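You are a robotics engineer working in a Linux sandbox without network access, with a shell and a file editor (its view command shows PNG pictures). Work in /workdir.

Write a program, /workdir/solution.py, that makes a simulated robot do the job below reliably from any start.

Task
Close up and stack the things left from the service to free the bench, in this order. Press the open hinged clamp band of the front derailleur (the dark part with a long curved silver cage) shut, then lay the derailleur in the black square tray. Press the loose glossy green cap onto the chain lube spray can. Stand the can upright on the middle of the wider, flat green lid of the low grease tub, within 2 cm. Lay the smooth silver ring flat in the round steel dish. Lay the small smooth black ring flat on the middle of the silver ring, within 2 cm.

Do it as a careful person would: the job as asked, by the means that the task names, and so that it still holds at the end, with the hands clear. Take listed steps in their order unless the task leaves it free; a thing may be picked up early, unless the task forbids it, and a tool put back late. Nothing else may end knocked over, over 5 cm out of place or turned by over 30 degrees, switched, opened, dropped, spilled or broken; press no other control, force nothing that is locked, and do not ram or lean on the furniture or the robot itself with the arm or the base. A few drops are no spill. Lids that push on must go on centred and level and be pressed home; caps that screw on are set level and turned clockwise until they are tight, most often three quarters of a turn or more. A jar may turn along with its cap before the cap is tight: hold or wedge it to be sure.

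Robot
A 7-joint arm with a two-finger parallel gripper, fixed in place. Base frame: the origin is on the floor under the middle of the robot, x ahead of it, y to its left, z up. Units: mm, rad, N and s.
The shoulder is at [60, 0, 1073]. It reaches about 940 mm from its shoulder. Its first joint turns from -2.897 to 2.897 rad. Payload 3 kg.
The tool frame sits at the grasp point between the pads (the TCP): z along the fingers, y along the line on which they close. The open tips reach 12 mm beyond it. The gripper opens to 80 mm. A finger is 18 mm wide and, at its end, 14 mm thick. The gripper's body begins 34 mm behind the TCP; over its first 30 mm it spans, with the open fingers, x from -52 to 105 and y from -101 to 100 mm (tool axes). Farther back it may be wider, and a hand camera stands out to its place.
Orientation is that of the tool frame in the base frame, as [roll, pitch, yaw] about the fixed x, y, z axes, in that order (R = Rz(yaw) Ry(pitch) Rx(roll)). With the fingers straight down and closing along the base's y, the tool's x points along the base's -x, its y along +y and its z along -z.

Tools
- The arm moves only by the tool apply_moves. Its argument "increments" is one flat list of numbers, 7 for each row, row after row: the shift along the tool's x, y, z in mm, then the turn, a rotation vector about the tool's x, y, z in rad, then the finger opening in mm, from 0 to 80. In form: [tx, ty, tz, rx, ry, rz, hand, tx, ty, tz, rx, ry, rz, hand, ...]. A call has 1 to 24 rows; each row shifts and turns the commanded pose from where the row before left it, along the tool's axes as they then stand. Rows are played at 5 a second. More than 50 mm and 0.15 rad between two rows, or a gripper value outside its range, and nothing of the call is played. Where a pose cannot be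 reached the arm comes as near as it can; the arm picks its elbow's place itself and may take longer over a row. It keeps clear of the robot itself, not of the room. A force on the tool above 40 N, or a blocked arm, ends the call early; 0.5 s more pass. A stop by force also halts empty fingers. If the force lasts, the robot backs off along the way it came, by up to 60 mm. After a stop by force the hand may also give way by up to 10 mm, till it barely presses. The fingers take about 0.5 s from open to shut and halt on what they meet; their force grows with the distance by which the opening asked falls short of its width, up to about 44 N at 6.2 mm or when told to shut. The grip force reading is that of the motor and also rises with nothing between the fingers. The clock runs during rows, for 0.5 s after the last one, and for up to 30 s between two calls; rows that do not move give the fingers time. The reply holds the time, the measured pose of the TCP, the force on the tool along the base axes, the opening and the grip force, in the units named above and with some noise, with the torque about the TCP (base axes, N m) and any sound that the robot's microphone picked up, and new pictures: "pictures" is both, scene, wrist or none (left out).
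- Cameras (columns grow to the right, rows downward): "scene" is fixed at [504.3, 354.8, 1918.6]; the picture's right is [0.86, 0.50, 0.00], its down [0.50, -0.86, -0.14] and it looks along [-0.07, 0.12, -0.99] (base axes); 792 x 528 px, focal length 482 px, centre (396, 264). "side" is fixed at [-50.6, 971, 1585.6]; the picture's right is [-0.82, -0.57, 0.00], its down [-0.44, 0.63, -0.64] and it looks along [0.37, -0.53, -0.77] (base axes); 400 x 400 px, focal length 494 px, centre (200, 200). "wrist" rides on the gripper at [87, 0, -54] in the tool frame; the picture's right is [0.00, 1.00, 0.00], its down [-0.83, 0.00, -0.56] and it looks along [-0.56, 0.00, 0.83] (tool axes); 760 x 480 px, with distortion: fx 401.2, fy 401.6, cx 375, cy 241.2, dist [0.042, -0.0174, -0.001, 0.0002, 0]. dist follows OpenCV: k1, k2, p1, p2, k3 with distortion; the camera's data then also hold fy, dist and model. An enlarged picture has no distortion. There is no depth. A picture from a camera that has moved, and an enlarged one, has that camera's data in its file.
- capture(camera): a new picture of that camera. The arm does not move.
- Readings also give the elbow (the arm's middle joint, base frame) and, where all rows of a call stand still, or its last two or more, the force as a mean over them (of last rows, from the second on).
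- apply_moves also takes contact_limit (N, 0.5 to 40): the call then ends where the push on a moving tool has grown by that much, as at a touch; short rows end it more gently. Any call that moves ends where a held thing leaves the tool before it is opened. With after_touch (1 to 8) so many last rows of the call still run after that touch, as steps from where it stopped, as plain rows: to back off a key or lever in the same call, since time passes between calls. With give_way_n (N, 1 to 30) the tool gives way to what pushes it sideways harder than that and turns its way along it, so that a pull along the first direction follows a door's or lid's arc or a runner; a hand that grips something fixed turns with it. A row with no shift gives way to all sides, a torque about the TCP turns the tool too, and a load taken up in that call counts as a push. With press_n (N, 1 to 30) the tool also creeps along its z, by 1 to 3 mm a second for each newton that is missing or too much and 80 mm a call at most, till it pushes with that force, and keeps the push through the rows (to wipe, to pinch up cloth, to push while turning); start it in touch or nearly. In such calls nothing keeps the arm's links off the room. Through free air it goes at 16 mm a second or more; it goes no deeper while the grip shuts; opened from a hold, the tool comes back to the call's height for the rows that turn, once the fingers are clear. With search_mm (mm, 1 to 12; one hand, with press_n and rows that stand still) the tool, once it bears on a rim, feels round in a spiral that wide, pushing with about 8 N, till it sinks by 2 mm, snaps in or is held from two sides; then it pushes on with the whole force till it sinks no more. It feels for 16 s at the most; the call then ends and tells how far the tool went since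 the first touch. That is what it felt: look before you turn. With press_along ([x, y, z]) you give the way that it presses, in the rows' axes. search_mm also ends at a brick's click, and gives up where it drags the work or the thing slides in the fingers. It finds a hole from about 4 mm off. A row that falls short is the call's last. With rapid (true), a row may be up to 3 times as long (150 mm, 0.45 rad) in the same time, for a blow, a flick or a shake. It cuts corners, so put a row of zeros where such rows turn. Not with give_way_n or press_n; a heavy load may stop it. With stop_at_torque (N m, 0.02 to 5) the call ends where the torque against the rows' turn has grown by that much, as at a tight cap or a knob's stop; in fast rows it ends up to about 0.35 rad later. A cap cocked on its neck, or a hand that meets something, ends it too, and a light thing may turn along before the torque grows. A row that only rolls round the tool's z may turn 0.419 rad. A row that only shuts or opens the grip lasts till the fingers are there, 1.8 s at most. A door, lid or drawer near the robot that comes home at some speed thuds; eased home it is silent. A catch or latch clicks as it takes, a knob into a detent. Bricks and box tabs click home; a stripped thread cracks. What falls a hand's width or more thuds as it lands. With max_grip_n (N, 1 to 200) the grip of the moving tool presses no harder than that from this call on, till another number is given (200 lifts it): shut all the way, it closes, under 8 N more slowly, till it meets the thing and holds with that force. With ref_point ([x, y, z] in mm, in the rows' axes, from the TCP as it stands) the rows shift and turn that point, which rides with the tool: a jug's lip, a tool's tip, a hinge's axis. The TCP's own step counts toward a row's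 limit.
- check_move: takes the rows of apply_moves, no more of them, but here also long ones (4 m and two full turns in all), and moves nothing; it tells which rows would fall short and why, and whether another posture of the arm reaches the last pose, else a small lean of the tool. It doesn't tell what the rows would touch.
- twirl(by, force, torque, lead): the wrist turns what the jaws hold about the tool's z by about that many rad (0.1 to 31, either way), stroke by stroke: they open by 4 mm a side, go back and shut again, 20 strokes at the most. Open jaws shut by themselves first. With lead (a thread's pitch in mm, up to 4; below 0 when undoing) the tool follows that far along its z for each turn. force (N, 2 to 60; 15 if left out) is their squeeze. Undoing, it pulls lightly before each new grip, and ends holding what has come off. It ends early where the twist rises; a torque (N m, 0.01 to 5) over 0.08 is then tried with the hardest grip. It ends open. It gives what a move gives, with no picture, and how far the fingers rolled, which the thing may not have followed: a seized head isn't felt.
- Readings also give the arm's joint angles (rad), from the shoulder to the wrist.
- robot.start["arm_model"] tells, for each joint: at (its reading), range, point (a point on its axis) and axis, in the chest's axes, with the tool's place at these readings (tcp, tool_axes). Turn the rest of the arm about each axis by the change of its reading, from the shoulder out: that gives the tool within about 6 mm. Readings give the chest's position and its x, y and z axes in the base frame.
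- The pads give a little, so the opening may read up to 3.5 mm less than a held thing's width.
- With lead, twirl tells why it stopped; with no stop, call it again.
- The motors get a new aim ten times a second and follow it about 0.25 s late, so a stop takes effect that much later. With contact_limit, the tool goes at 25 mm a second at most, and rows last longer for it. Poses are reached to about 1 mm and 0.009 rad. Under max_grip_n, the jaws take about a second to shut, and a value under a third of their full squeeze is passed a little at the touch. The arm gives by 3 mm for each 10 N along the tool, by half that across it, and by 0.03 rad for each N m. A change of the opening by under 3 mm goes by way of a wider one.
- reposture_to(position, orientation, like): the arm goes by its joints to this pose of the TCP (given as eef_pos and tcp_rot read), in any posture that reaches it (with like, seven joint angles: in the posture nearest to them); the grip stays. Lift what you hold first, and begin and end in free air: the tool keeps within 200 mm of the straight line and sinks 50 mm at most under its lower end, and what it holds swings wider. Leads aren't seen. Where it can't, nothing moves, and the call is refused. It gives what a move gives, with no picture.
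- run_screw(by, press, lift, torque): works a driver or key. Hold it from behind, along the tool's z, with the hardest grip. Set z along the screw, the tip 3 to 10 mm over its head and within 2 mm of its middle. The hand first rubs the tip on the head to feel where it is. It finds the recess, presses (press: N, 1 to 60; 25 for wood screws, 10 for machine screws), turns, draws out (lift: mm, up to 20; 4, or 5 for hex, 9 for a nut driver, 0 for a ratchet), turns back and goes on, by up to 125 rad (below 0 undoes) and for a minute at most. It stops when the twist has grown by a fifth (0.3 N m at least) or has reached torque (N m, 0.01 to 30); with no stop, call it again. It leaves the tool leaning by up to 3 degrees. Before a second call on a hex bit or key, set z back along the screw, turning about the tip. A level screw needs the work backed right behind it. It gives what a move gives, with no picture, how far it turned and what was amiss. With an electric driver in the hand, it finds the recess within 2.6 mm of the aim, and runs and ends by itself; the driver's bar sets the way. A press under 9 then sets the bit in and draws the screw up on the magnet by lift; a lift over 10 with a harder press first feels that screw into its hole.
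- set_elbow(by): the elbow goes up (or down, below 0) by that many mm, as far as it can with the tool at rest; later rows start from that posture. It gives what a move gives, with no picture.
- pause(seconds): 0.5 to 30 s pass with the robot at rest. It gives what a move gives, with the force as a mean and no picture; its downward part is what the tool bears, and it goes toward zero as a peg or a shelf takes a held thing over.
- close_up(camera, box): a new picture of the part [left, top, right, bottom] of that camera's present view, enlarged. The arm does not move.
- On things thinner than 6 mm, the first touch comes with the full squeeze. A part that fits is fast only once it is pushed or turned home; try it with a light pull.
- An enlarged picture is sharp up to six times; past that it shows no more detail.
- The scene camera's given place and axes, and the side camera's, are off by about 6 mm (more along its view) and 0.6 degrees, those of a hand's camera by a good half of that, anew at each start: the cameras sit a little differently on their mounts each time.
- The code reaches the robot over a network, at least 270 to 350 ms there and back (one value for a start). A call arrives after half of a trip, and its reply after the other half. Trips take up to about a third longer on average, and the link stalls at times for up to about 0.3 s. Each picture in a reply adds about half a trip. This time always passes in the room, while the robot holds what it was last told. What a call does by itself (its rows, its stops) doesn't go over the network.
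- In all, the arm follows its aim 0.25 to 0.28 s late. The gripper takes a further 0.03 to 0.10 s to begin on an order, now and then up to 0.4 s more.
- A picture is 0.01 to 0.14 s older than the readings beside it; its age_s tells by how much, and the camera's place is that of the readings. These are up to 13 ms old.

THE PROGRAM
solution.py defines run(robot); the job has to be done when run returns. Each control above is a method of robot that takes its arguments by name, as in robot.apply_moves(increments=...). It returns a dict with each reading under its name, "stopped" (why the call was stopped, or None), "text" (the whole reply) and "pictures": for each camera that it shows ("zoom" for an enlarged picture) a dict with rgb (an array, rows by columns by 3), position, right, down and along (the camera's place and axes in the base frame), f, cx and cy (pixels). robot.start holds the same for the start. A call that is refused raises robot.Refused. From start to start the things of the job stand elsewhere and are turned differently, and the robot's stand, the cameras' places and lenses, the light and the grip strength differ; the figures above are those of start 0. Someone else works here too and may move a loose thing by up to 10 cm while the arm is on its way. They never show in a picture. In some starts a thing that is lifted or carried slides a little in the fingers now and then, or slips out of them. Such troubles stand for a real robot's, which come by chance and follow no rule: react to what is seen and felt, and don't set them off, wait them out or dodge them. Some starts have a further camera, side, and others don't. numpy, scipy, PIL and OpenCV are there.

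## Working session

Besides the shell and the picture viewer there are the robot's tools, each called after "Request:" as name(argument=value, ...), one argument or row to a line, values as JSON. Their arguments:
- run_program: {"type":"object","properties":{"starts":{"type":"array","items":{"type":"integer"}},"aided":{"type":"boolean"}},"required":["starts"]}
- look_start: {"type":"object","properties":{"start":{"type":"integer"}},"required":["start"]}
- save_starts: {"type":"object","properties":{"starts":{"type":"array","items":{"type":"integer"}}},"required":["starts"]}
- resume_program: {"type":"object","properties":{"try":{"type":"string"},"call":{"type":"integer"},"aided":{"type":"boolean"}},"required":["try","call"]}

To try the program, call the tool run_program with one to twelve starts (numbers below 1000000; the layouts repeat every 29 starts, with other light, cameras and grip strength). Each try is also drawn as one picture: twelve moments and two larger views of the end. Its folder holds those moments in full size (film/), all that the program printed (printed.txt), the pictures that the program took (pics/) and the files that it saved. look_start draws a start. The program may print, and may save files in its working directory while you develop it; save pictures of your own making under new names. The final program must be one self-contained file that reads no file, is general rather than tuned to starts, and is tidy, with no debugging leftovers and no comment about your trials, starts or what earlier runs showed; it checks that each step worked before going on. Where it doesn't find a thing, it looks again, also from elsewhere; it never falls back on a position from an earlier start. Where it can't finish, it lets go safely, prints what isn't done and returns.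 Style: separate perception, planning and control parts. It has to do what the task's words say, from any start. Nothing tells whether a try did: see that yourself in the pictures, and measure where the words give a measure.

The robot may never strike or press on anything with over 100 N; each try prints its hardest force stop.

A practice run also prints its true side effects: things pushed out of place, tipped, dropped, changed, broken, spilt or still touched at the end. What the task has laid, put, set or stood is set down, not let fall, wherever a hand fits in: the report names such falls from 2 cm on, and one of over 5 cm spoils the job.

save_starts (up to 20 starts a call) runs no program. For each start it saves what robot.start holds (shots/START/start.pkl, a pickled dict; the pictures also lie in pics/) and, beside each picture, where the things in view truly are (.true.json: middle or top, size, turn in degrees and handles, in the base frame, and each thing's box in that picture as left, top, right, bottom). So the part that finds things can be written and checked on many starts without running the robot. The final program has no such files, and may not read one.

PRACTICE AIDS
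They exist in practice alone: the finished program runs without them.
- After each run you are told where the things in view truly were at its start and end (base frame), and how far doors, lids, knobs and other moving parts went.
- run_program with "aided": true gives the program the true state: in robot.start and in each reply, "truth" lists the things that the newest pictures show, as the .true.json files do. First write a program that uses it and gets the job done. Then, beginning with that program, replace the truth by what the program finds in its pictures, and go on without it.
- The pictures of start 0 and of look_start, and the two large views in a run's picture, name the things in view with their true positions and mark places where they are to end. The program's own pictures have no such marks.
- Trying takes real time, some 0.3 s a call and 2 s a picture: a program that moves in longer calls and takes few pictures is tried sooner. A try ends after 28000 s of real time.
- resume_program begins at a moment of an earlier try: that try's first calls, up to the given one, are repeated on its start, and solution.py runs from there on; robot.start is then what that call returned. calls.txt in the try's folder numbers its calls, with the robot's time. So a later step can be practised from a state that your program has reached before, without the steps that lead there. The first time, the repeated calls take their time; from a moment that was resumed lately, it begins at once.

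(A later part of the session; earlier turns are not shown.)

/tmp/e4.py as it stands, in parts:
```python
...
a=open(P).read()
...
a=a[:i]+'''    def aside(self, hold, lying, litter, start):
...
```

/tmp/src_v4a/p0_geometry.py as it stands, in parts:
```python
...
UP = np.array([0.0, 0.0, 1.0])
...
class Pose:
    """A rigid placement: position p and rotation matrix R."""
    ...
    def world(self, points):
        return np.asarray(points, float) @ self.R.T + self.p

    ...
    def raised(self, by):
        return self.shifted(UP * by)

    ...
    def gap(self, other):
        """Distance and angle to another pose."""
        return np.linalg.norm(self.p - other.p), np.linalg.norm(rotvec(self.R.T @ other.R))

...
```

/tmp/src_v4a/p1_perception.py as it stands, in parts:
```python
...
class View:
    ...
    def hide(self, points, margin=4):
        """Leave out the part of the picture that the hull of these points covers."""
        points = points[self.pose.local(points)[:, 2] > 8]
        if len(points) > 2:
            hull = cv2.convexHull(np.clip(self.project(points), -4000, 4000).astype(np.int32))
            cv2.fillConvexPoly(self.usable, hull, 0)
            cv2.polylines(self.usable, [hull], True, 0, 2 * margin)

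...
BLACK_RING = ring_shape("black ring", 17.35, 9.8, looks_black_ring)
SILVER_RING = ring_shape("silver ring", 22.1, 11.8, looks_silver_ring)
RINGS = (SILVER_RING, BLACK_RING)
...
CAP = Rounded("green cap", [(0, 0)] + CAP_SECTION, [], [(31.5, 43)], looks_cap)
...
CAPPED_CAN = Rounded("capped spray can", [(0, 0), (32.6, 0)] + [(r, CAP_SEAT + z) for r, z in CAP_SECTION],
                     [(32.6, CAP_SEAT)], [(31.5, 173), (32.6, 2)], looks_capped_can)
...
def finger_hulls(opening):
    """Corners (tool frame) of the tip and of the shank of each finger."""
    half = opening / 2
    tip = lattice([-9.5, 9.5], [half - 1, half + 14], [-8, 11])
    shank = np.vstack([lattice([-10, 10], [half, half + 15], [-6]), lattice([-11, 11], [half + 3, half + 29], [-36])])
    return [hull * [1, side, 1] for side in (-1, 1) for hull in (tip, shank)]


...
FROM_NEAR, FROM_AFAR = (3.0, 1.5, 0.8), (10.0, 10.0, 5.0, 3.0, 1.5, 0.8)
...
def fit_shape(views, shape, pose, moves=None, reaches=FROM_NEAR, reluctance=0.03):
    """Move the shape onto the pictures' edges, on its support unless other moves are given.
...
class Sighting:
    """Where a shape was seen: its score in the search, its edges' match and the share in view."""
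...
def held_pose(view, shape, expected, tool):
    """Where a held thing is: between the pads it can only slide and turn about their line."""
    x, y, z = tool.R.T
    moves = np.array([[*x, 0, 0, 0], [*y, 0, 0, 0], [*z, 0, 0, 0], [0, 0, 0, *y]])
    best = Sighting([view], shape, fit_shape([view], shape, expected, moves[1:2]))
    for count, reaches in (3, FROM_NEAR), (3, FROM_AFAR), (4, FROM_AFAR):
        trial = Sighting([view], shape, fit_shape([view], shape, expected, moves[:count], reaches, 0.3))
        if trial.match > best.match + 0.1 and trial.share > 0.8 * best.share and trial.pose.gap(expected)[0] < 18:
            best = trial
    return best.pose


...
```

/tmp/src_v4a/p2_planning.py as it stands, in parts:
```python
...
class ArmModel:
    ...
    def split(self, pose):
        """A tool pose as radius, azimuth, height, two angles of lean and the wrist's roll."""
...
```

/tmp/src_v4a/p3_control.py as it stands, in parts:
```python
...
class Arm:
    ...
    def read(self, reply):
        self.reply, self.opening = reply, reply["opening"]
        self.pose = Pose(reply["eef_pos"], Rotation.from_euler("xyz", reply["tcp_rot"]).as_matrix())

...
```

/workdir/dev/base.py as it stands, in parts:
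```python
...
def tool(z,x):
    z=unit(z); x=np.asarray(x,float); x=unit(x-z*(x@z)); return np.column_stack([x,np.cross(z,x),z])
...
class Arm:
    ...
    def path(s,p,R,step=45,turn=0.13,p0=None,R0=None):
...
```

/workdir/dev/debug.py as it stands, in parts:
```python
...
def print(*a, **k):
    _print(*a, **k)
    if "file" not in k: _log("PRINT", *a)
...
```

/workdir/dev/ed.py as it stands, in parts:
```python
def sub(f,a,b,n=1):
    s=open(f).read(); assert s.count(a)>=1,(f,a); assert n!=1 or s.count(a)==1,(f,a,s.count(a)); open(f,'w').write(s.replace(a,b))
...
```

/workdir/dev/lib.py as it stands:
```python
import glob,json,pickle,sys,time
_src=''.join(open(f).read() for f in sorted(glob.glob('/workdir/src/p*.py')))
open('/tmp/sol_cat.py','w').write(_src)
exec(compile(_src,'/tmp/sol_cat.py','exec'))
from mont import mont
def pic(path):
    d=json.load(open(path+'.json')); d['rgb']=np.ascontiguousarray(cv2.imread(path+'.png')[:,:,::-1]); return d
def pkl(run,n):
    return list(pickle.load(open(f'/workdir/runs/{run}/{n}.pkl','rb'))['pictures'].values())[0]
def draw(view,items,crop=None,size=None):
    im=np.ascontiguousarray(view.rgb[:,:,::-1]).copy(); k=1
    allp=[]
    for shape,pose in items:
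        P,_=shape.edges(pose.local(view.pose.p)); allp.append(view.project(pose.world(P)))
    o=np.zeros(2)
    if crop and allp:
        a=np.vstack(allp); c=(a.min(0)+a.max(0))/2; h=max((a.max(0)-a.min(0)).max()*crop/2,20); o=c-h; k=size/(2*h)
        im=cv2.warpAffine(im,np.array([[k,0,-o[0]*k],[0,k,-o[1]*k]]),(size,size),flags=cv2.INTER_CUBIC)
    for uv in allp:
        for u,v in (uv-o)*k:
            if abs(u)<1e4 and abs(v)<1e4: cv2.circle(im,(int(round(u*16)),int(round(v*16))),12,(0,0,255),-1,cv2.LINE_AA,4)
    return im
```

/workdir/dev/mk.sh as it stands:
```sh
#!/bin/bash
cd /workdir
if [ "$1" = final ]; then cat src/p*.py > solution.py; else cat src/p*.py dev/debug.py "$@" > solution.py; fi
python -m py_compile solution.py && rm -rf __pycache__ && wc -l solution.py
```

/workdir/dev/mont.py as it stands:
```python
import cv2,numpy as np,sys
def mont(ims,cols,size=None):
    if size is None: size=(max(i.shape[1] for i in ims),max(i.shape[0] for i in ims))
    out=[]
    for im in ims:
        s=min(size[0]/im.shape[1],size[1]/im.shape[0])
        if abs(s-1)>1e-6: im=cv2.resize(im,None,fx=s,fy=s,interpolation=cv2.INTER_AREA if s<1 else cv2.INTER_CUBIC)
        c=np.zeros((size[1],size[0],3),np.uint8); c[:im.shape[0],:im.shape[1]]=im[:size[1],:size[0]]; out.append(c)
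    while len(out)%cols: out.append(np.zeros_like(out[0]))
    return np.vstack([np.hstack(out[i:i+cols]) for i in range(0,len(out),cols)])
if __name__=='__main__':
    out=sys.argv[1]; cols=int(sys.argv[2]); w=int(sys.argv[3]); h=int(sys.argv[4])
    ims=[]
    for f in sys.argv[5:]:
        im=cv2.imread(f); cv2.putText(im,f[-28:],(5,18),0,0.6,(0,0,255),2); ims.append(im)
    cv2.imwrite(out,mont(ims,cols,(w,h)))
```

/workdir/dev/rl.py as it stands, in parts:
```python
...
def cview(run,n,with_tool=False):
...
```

```bash
cd /workdir && cat dev/rl.py; cat dev/ed.py; ls runs/060_start27 runs/060_start27/pics | head -70; ls dev
```

```text
from lib import *
import re
def calib(run):
    import os
    if os.path.exists(f'/workdir/runs/{run}/cal.json'):
        p,r,z=json.load(open(f'/workdir/runs/{run}/cal.json')); return Pose(p,rot(r)),z
    for l in open(f'/workdir/runs/{run}/log.txt'):
        m=re.search(r"calibrate \('\[(.*?)\]', '\[(.*?)\]', '(.*?)'",l)
        if m: return Pose([float(x) for x in m.group(1).split()],rot([float(x) for x in m.group(2).split()])),float(m.group(3))
def capmap(run):
    ns=[int(re.search(r'#(\d+) capture',l).group(1)) for l in open(f'/workdir/runs/{run}/log.txt') if ' capture ' in l]
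    fs=[f[:-4] for f in sorted(glob.glob(f'/workdir/runs/{run}/pics/*.png'),key=lambda f:int(f.split('/')[-1].split('_')[0])) if not f.split('/')[-1].startswith('000')]
    return dict(zip(ns,fs))
def run_cam(run):
    from truth import start
    d=pic(f'/workdir/runs/{run}/pics/000_wrist'); s=int(run.split('start')[1])
    m=[re.search(r'camera \[(.*?)\] \[(.*?)\]',l) for l in open(f'/workdir/runs/{run}/log.txt') if ' camera [' in l]
    if m: return Pose([float(x) for x in m[0].group(1).split()],rot([float(x) for x in m[0].group(2).split()]))
def cview(run,n,with_tool=False):
    f=capmap(run)[n]; d=pic(f)
    if not f.endswith('wrist'): return View(d)
    cam=run_cam(run); given=tool=None
    if cam:
        l=[l for l in open(f'/workdir/runs/{run}/log.txt') if f'#{n} capture' in l][0]
        tool=Pose([float(x) for x in re.search(r'eef \[(.*?)\]',l).group(1).split()],camera_pose(d).R@cam.R.T); given=tool@cam
    v=View(d,given,calib(run)[0]); v.tool=tool
    return v
def sub(f,a,b,n=1):
    s=open(f).read(); assert s.count(a)>=1,(f,a); assert n!=1 or s.count(a)==1,(f,a,s.count(a)); open(f,'w').write(s.replace(a,b))
G='src/p0_geometry.py'; V='src/p1_perception.py'; P='src/p2_planning.py'; C='src/p3_control.py'; J='src/p4_job.py'
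runs/060_start27:
calls.txt
film
film.png
log.txt
pics
printed.txt
solution.py

runs/060_start27/pics:
000_scene.json
000_scene.png
000_side.json
000_side.png
000_wrist.json
000_wrist.png
009_wrist.json
009_wrist.png
013_wrist.json
013_wrist.png
019_wrist.json
019_wrist.png
023_wrist.json
023_wrist.png
027_wrist.json
027_wrist.png
031_wrist.json
031_wrist.png
035_wrist.json
035_wrist.png
040_wrist.json
040_wrist.png
044_wrist.json
044_wrist.png
048_wrist.json
048_wrist.png
053_wrist.json
053_wrist.png
057_wrist.json
057_wrist.png
071_wrist.json
071_wrist.png
075_wrist.json
075_wrist.png
078_wrist.json
078_wrist.png
083_wrist.json
083_wrist.png
094_wrist.json
094_wrist.png
107_wrist.json
107_wrist.png
111_wrist.json
111_wrist.png
115_wrist.json
115_wrist.png
120_wrist.json
120_wrist.png
130_wrist.json
130_wrist.png
141_wrist.json
141_wrist.png
145_wrist.json
145_wrist.png
149_wrist.json
149_wrist.png
153_wrist.json
153_wrist.png
163_wrist.json
163_wrist.png
base.py
calls.py
crop.py
debug.py
e1.py
e2.py
e3.py
e4.py
e5.py
ed.py
fix0.npy
fl.py
held.py
lib.py
mk.sh
mont.py
recal.py
rl.py
showp.py
sum.py
t1.py
t10.py
t11.py
t12.py
t13.py
t14.py
t15.py
t16.py
t17.py
t18.py
t19.py
t2.py
t20.py
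t21.py
t22.py
t23.py
t24.py
t25.py
t26.py
t27.py
t28.py
t29.py
t3.py
t30.py
t31.py
t32.py
t33.py
t34.py
t35.py
t4.py
t40.py
t41.py
t42.py
t5.py
t50.py
t51.py
t52.py
t53.py
t54.py
t55.py
t56.py
t57.py
t58.py
t59.py
t6.py
t60.py
t61.py
t62.py
t63.py
t7.py
t8.py
t9.py
truth.py
ups.py
vis.py
x_both.py
x_drop.py
x_flip.py
x_max.py
x_resume.py
x_slide.py
x_slip.py
x_steps.py
x_survey.py
x_upset.py
x_upset2.py
x_upset3.py
```

```bash
cd /workdir && cat dev/lib.py | head -40; cat dev/held.py | head -60; cat dev/x_slide.py; cat dev/x_flip.py
```

```text
import glob,json,pickle,sys,time
_src=''.join(open(f).read() for f in sorted(glob.glob('/workdir/src/p*.py')))
open('/tmp/sol_cat.py','w').write(_src)
exec(compile(_src,'/tmp/sol_cat.py','exec'))
from mont import mont
def pic(path):
    d=json.load(open(path+'.json')); d['rgb']=np.ascontiguousarray(cv2.imread(path+'.png')[:,:,::-1]); return d
def pkl(run,n):
    return list(pickle.load(open(f'/workdir/runs/{run}/{n}.pkl','rb'))['pictures'].values())[0]
def draw(view,items,crop=None,size=None):
    im=np.ascontiguousarray(view.rgb[:,:,::-1]).copy(); k=1
    allp=[]
    for shape,pose in items:
        P,_=shape.edges(pose.local(view.pose.p)); allp.append(view.project(pose.world(P)))
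    o=np.zeros(2)
    if crop and allp:
        a=np.vstack(allp); c=(a.min(0)+a.max(0))/2; h=max((a.max(0)-a.min(0)).max()*crop/2,20); o=c-h; k=size/(2*h)
        im=cv2.warpAffine(im,np.array([[k,0,-o[0]*k],[0,k,-o[1]*k]]),(size,size),flags=cv2.INTER_CUBIC)
    for uv in allp:
        for u,v in (uv-o)*k:
            if abs(u)<1e4 and abs(v)<1e4: cv2.circle(im,(int(round(u*16)),int(round(v*16))),12,(0,0,255),-1,cv2.LINE_AA,4)
    return im
import sys,re,glob
for pat in sys.argv[1:]:
  for d in sorted(glob.glob('/workdir/runs/%s*'%pat)):
    out=[]; before=None; pend=None
    for l in open(d+'/log.txt'):
        m=re.search(r'true-belief \[(.*?)\]',l)
        if m:
            before=m.group(1)
            if pend: out.append(pend+' -> '+before); pend=None
        m=re.search(r'held (.*?) shift \[(.*?)\] turn (\S+) match (\S+) -> (\S+)',l)
        if m and (abs(float(m.group(2).split()[0]))>0.05 or '-a' in sys.argv): pend='%s [%s] %s>%s: err %s'%(m.group(1)[:6],m.group(2),m.group(4),m.group(5),before)
    if out: print(d.split('/')[-1],*out,sep='\n   ')

# ---- development: pretend that the load slid down unseen (belief is wrong), or that the snap is not heard
_SD = Handler.set_down
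def _sd(h, goal):
    k = int(abs(h.robot.start["eef_pos"][0]) * 10) % 4
    d = _FAKE.get(h.hold.shape, [0] * 4)[k]
    if d and h.hold.shape not in _USED:
        _USED.append(h.hold.shape); _log("FAKE", h.hold.shape.name, d); goal = goal.shifted(d)
    return _SD(h, goal)
_USED = []
Handler.set_down = _sd
_FAKE = {CAP: [[0, 0, -14], [0, 0, -26], [7, 7, -4], [0, 0, 12]], CAPPED_CAN: [[0, 0, -14], [0, 0, 12], [0, 0, -14], [0, 0, -24]],
         DERAILLEUR: [[0, 0, -12]] * 4}

# ---- development: turn the cap upside down first (in starts whose can is far from it), then do its step
_work = Job.attempt; _FLIPPED = []
def _attempt(job, step):
    h = job.handler
    if not _FLIPPED and flat_distance(h.bench.poses[CAP].p, h.bench.poses[CAN].p) > 130:
        _FLIPPED.append(1)
        for target, height in ((1.2, 34), (2.72, 12)):
            pose = h.find(CAP)
            def place(hold):
                options = []
                for bearing in BEARINGS:
                    thing = Pose(h.bench.homes[CAP].p + UP * 23, tipped(bearing, target)) @ Pose(-UP * 23)
                    tool = hold.tool_for(thing.raised(h.bench.height - h.bench.heights(CAP, thing)[0]))
                    if tool.axis[2] < -0.6: options.append((0.0, tool))
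                return h.planner.best(options, h.arm.pose, 80, [CAP])
            print("flip", target, h.relocate(CAP, fallen_grips(CAP, pose, [height]), place))
    _work(job, step)
Job.attempt = _attempt
_init = Job.__init__
def _init2(job, robot):
    _init(job, robot); job.steps = [job.steps[k] for k in [2]]
Job.__init__ = _init2
```

```bash
cd /workdir && cat > dev/t70.py <<'E'
from rl import *
import collections
SH={'black ring':BLACK_RING,'silver ring':SILVER_RING,'green cap':CAP,'capped spray can':CAPPED_CAN}
def new_held(view, shape, expected, tool):
    x, y, z = tool.R.T
    moves = np.array([[*x, 0, 0, 0], [*y, 0, 0, 0], [*z, 0, 0, 0], [0, 0, 0, *y]])
    best = Sighting([view], shape, fit_shape([view], shape, expected, moves[1:2]))
    for sunk, count, reaches in [(k, 3, FROM_NEAR) for k in (0, 4, 8, 12)] + [(0, 3, FROM_AFAR), (0, 4, FROM_AFAR)]:
        trial = Sighting([view], shape, fit_shape([view], shape, expected.raised(-sunk), moves[:count], reaches, 0.3))
        if trial.match > best.match + 0.1 and trial.share > 0.8 * best.share and trial.pose.gap(expected)[0] < 18:
            best = trial
    return best.pose
res=collections.defaultdict(list)
for d in sorted(glob.glob('/workdir/runs/05[89]_*')+glob.glob('/workdir/runs/060_*')):
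    run=d.split('/')[-1]; L=open(d+'/log.txt').read().splitlines()
    for i,l in enumerate(L):
        m=re.search(r'   held (.*?) shift',l)
        if not m: continue
        shape=SH[m[1]]; n=int(re.search(r'#(\d+) capture',L[i-1])[1])
        prev=[x for x in L[:i] if 'true-tool' in x][-1]
        tt=[float(x) for x in re.search(r'true-tool \[(.*?)\]',prev)[1].split()]; op=float(re.search(r'op (\S+)',prev)[1])
        v=cview(run,n); tool=v.tool
        for hull in finger_hulls(op): v.hide(tool.world(hull))
        true=Pose(tool.world(tt)-UP*(81 if shape is CAPPED_CAN else shape.height/2))
        for up in (0,3,6,9,12):
            if shape in RINGS and up>9: continue
            e=true.raised(up)
            res[m[1],up].append([np.linalg.norm(f(v,shape,e,tool).p-true.p) for f in (held_pose,new_held)])
for k,v in sorted(res.items()):
    v=np.array(v); print(k,len(v),'>3mm: old',(v[:,0]>3).sum(),'new',(v[:,1]>3).sum(),' >5mm: old',(v[:,0]>5).sum(),'new',(v[:,1]>5).sum(),'max',v.max(0).round(1))
E
cd dev && time python t70.py
```

```text
('black ring', 0) 30 >3mm: old 2 new 2  >5mm: old 1 new 1 max [5.7 5.7]
('black ring', 3) 30 >3mm: old 4 new 4  >5mm: old 2 new 2 max [5.8 5.8]
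('black ring', 6) 30 >3mm: old 11 new 4  >5mm: old 11 new 3 max [9.7 5.9]
('black ring', 9) 30 >3mm: old 26 new 5  >5mm: old 26 new 2 max [13.1  5.8]
('capped spray can', 0) 29 >3mm: old 3 new 4  >5mm: old 1 new 2 max [7.9 7.9]
('capped spray can', 3) 29 >3mm: old 20 new 20  >5mm: old 2 new 2 max [7.9 7.9]
('capped spray can', 6) 29 >3mm: old 16 new 16  >5mm: old 12 new 12 max [7.6 7.6]
('capped spray can', 9) 29 >3mm: old 15 new 11  >5mm: old 9 new 7 max [9.1 9.1]
('capped spray can', 12) 29 >3mm: old 15 new 10  >5mm: old 8 new 4 max [12. 12.]
('green cap', 0) 29 >3mm: old 2 new 2  >5mm: old 0 new 0 max [4. 4.]
('green cap', 3) 29 >3mm: old 18 new 18  >5mm: old 0 new 0 max [4. 4.]
('green cap', 6) 29 >3mm: old 12 new 12  >5mm: old 9 new 9 max [6. 6.]
('green cap', 9) 29 >3mm: old 9 new 9  >5mm: old 7 new 7 max [9. 9.]
('green cap', 12) 29 >3mm: old 6 new 6  >5mm: old 4 new 4 max [12. 12.]
('silver ring', 0) 29 >3mm: old 1 new 1  >5mm: old 0 new 0 max [4.6 4.6]
('silver ring', 3) 29 >3mm: old 2 new 1  >5mm: old 1 new 0 max [9.9 4.6]
('silver ring', 6) 29 >3mm: old 15 new 1  >5mm: old 15 new 0 max [14.6  4.6]
('silver ring', 9) 29 >3mm: old 29 new 1  >5mm: old 29 new 0 max [13.6  4.6]
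real	7m6.429s
user	7m0.519s
sys	0m1.039s
```

```bash
cd /workdir && python - <<'E'
import sys; sys.path.insert(0,'dev')
from ed import *
sub(V,'''    """Where a held thing is: between the pads it can only slide and turn about their line."""''',
'''    """Where a held thing is: between the pads it can only slide, most likely down, and turn about their line."""''')
sub(V,'''    for count, reaches in (3, FROM_NEAR), (3, FROM_AFAR), (4, FROM_AFAR):
        trial = Sighting([view], shape, fit_shape([view], shape, expected, moves[:count], reaches, 0.3))
''','''    for sunk, count, reaches in [(k, 3, FROM_NEAR) for k in (0, 4, 8, 12)] + [(0, 3, FROM_AFAR), (0, 4, FROM_AFAR)]:
        trial = Sighting([view], shape, fit_shape([view], shape, expected.raised(-sunk), moves[:count], reaches, 0.3))
''')
E
grep -n -A12 "^def held_pose" src/p1_perception.py; awk 'length>120{print FILENAME": "FNR}' src/*.py; dev/mk.sh dev/x_flip.py
```

```text
612:def held_pose(view, shape, expected, tool):
613-    """Where a held thing is: between the pads it can only slide, most likely down, and turn about their line."""
614-    x, y, z = tool.R.T
615-    moves = np.array([[*x, 0, 0, 0], [*y, 0, 0, 0], [*z, 0, 0, 0], [0, 0, 0, *y]])
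616-    best = Sighting([view], shape, fit_shape([view], shape, expected, moves[1:2]))
617-    for sunk, count, reaches in [(k, 3, FROM_NEAR) for k in (0, 4, 8, 12)] + [(0, 3, FROM_AFAR), (0, 4, FROM_AFAR)]:
618-        trial = Sighting([view], shape, fit_shape([view], shape, expected.raised(-sunk), moves[:count], reaches, 0.3))
619-        if trial.match > best.match + 0.1 and trial.share > 0.8 * best.share and trial.pose.gap(expected)[0] < 18:
620-            best = trial
621-    return best.pose
622-
623-
624-def clutter(view, centre, half):
2115 solution.py
```

Request:
run_program(
  starts=[21,3],
  aided=true,
)

```text
start 21: the program ran to its end; ended at 351 s after 138 calls; force stops 0; side effects: none; picture: runs/061_start21/film.png
truly, at the start (base frame, mm): derailleur clamp band middle [636.0, 207.0, 798.0], turned to 100.0 degrees (shut 0.0, open 100.0); front derailleur middle [679.0, 216.0, 778.0], turned -40.0 degrees; gear tray top [857.0, 174.0, 763.0], turned 125.0 degrees; chain lube can middle [108.0, 746.0, 841.0], turned 31.0 degrees; grease tub lid middle [343.0, 569.0, 802.0], turned -45.0 degrees; headset cup middle [550.0, 337.0, 766.0], turned -132.0 degrees; parts dish top [392.0, 392.0, 774.0], turned -141.0 degrees; headset spacer middle [580.0, 146.0, 765.0], turned 4.0 degrees; derailleur cage middle [695.0, 183.0, 802.0], slid to -0.0 (shut 0.0, open 12.0)
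truly, at the end (base frame, mm): derailleur clamp band middle [636.0, 207.0, 798.0], turned to 100.0 degrees (shut 0.0, open 100.0); front derailleur middle [679.0, 216.0, 778.0], turned -40.0 degrees; gear tray top [857.0, 174.0, 763.0], turned 125.0 degrees; chain lube can middle [108.0, 746.0, 841.0], turned 31.0 degrees; grease tub lid middle [343.0, 569.0, 802.0], turned -45.0 degrees; headset cup middle [550.0, 337.0, 766.0], turned -132.0 degrees; parts dish top [392.0, 392.0, 774.0], turned -141.0 degrees; headset spacer middle [580.0, 146.0, 765.0], turned 4.0 degrees; lid middle [108.0, 746.0, 913.0], turned -167.0 degrees; lamp key middle [253.0, 908.0, 790.0], slid to -0.0 (shut 0.0, open 2.0); bicycle lamp middle [263.0, 887.0, 774.0], turned -120.0 degrees; bell lever middle [324.0, 773.0, 777.0], turned to -0.0 degrees (shut 0.0, open 20.0); small hex key middle [95.0, 970.0, 762.0], turned -45.0 degrees; bicycle bell middle [346.0, 819.0, 782.0], turned -25.0 degrees; medium hex key middle [136.0, 1014.0, 762.0], turned -37.0 degrees; grease tub middle [343.0, 569.0, 782.0], turned -45.0 degrees
truly, parts that move: derailleur clamp band turns from 0 (shut) to 100 (open) degrees: 100 at the start, 100 to 100 on the way, 100 at the end; derailleur cage slides from 0 (shut) to 12 (open) mm: -0 at the start, -0 to -0 on the way, -0 at the end; derailleur cable arm turns from 0 (shut) to 25 (open) degrees: -0 at the start, -0 to -0 on the way, -0 at the end; left pedal spindle turns from 0 (shut) to 360 (open) degrees: -0 at the start, -0 to -0 on the way, -0 at the end; bell lever turns from 0 (shut) to 20 (open) degrees: -0 at the start, -0 to -0 on the way, -0 at the end; lamp key slides from 0 (shut) to 2 (open) mm: -0 at the start, -0 to -0 on the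 way, -0 at the end; kickstand foot slides from 0 (shut) to 40 (open) mm: 0 at the start, 0 to 0 on the way, 0 at the end
flip 1.2 True
flip 2.72 False
All steps are done.

start 3: the program ran to its end; ended at 501 s after 193 calls; force stops 0; side effects: none; picture: runs/061_start3/film.png
truly, at the start (base frame, mm): derailleur clamp band middle [742.0, -6.0, 798.0], turned to 100.0 degrees (shut 0.0, open 100.0); front derailleur middle [706.0, -31.0, 778.0], turned 163.0 degrees; gear tray top [791.0, -240.0, 763.0], turned 170.0 degrees; chain lube can middle [561.0, 667.0, 841.0], turned 141.0 degrees; grease tub lid middle [695.0, 460.0, 802.0], turned -90.0 degrees; headset cup middle [507.0, 118.0, 766.0], turned -84.0 degrees; parts dish top [662.0, 312.0, 774.0], turned -4.0 degrees; headset spacer middle [506.0, -51.0, 765.0], turned 81.0 degrees; derailleur cage middle [678.0, -7.0, 802.0], slid to -0.0 (shut 0.0, open 12.0); derailleur cable arm middle [652.0, -100.0, 798.0], turned to -0.0 degrees (shut 0.0, open 25.0)
truly, at the end (base frame, mm): derailleur clamp band middle [742.0, -6.0, 798.0], turned to 100.0 degrees (shut 0.0, open 100.0); front derailleur middle [706.0, -31.0, 778.0], turned 163.0 degrees; gear tray top [791.0, -240.0, 763.0], turned 170.0 degrees; chain lube can middle [561.0, 667.0, 841.0], turned 141.0 degrees; grease tub lid middle [695.0, 460.0, 802.0], turned -90.0 degrees; headset cup middle [507.0, 118.0, 766.0], turned -84.0 degrees; parts dish top [662.0, 312.0, 774.0], turned -4.0 degrees; headset spacer middle [506.0, -51.0, 765.0], turned 81.0 degrees; lid middle [561.0, 667.0, 913.0], turned 8.0 degrees; grease tub middle [695.0, 460.0, 782.0], turned -90.0 degrees; bicycle bell middle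 [874.0, 635.0, 782.0], turned -70.0 degrees; steel parts dish middle [662.0, 312.0, 781.0], turned -4.0 degrees; tyre lever middle [860.0, 535.0, 764.0], turned 8.0 degrees; tyre lever middle [854.0, 498.0, 764.0], turned 1.0 degrees; tyre lever middle [848.0, 462.0, 764.0], turned -6.0 degrees; bicycle lamp middle [863.0, 740.0, 774.0], turned -165.0 degrees
truly, parts that move: derailleur clamp band turns from 0 (shut) to 100 (open) degrees: 100 at the start, 100 to 100 on the way, 100 at the end; derailleur cage slides from 0 (shut) to 12 (open) mm: -0 at the start, -0 to -0 on the way, -0 at the end; derailleur cable arm turns from 0 (shut) to 25 (open) degrees: -0 at the start, -0 to -0 on the way, -0 at the end; kickstand foot slides from 0 (shut) to 40 (open) mm: 0 at the start, 0 to 0 on the way, 0 at the end; kickstand lock collar turns from 0 (shut) to 180 (open) degrees: -0 at the start, -0 to -0 on the way, -0 at the end; left pedal spindle turns from 0 (shut) to 360 (open) degrees: -0 at the start, -0 to -0 on the way, -0 at the end; bell lever turns from 0 (shut) to 20 (open) degrees: -0 at the start, -0 to -0 on the way, -0 at the end
flip 1.2 True
flip 2.72 True
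All steps are done.
```

```bash
cd /workdir && dev/mk.sh final && (python -m pyflakes solution.py 2>&1 | head; python -m flake8 --max-line-length 120 solution.py 2>&1 | head -5); python - <<'E'
import ast,re,collections
src=open('/workdir/solution.py').read(); t=ast.parse(src)
names=collections.Counter(re.findall(r'[A-Za-z_]\w*',src))
defs=set()
for n in ast.walk(t):
    if isinstance(n,(ast.FunctionDef,ast.ClassDef)): defs.add(n.name)
    if isinstance(n,ast.Name) and isinstance(n.ctx,ast.Store): defs.add(n.id)
    if isinstance(n,ast.Attribute) and isinstance(n.ctx,ast.Store): defs.add(n.attr)
    if isinstance(n,ast.alias): defs.add((n.asname or n.name).split('.')[0])
print('used once:',[d for d in defs if names[d]<2])
# unused locals / args
for f in ast.walk(t):
    if isinstance(f,ast.FunctionDef):
        st={n.id for n in ast.walk(f) if isinstance(n,ast.Name) and isinstance(n.ctx,ast.Store)}|{a.arg for a in f.args.args}
        ld={n.id for n in ast.walk(f) if isinstance(n,ast.Name) and isinstance(n.ctx,ast.Load)}
        u=st-ld-{'_','self'}
        if u: print(f.name,u)
# undefined globals
import builtins,symtable
top=symtable.symtable(src,'s','exec'); g={s.get_name() for s in top.get_symbols() if s.is_assigned() or s.is_imported() or s.is_namespace()}
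def walk(tb):
    for s in tb.get_symbols():
        if s.is_global() and s.get_name() not in g and not hasattr(builtins,s.get_name()): print('undefined',tb.get_name(),s.get_name())
    for c in tb.get_children(): walk(c)
walk(top)
print('long',[i+1 for i,l in enumerate(src.splitlines()) if len(l)>120], 'open(' in src, re.findall(r'(?i)truth|trial run|start \d+',src))
E
cp solution.py /tmp/final_v4.py; rm -rf /tmp/src_v4; cp -r src /tmp/src_v4; md5sum solution.py
```

```text
2006 solution.py
python3.13: No module named pyflakes
python3.13: No module named flake8
used once: ['run', '__matmul__']
edges {'eye'}
long [] False []
45f9f3460bfc8f3709ee5cfc1850aa38  solution.py
```

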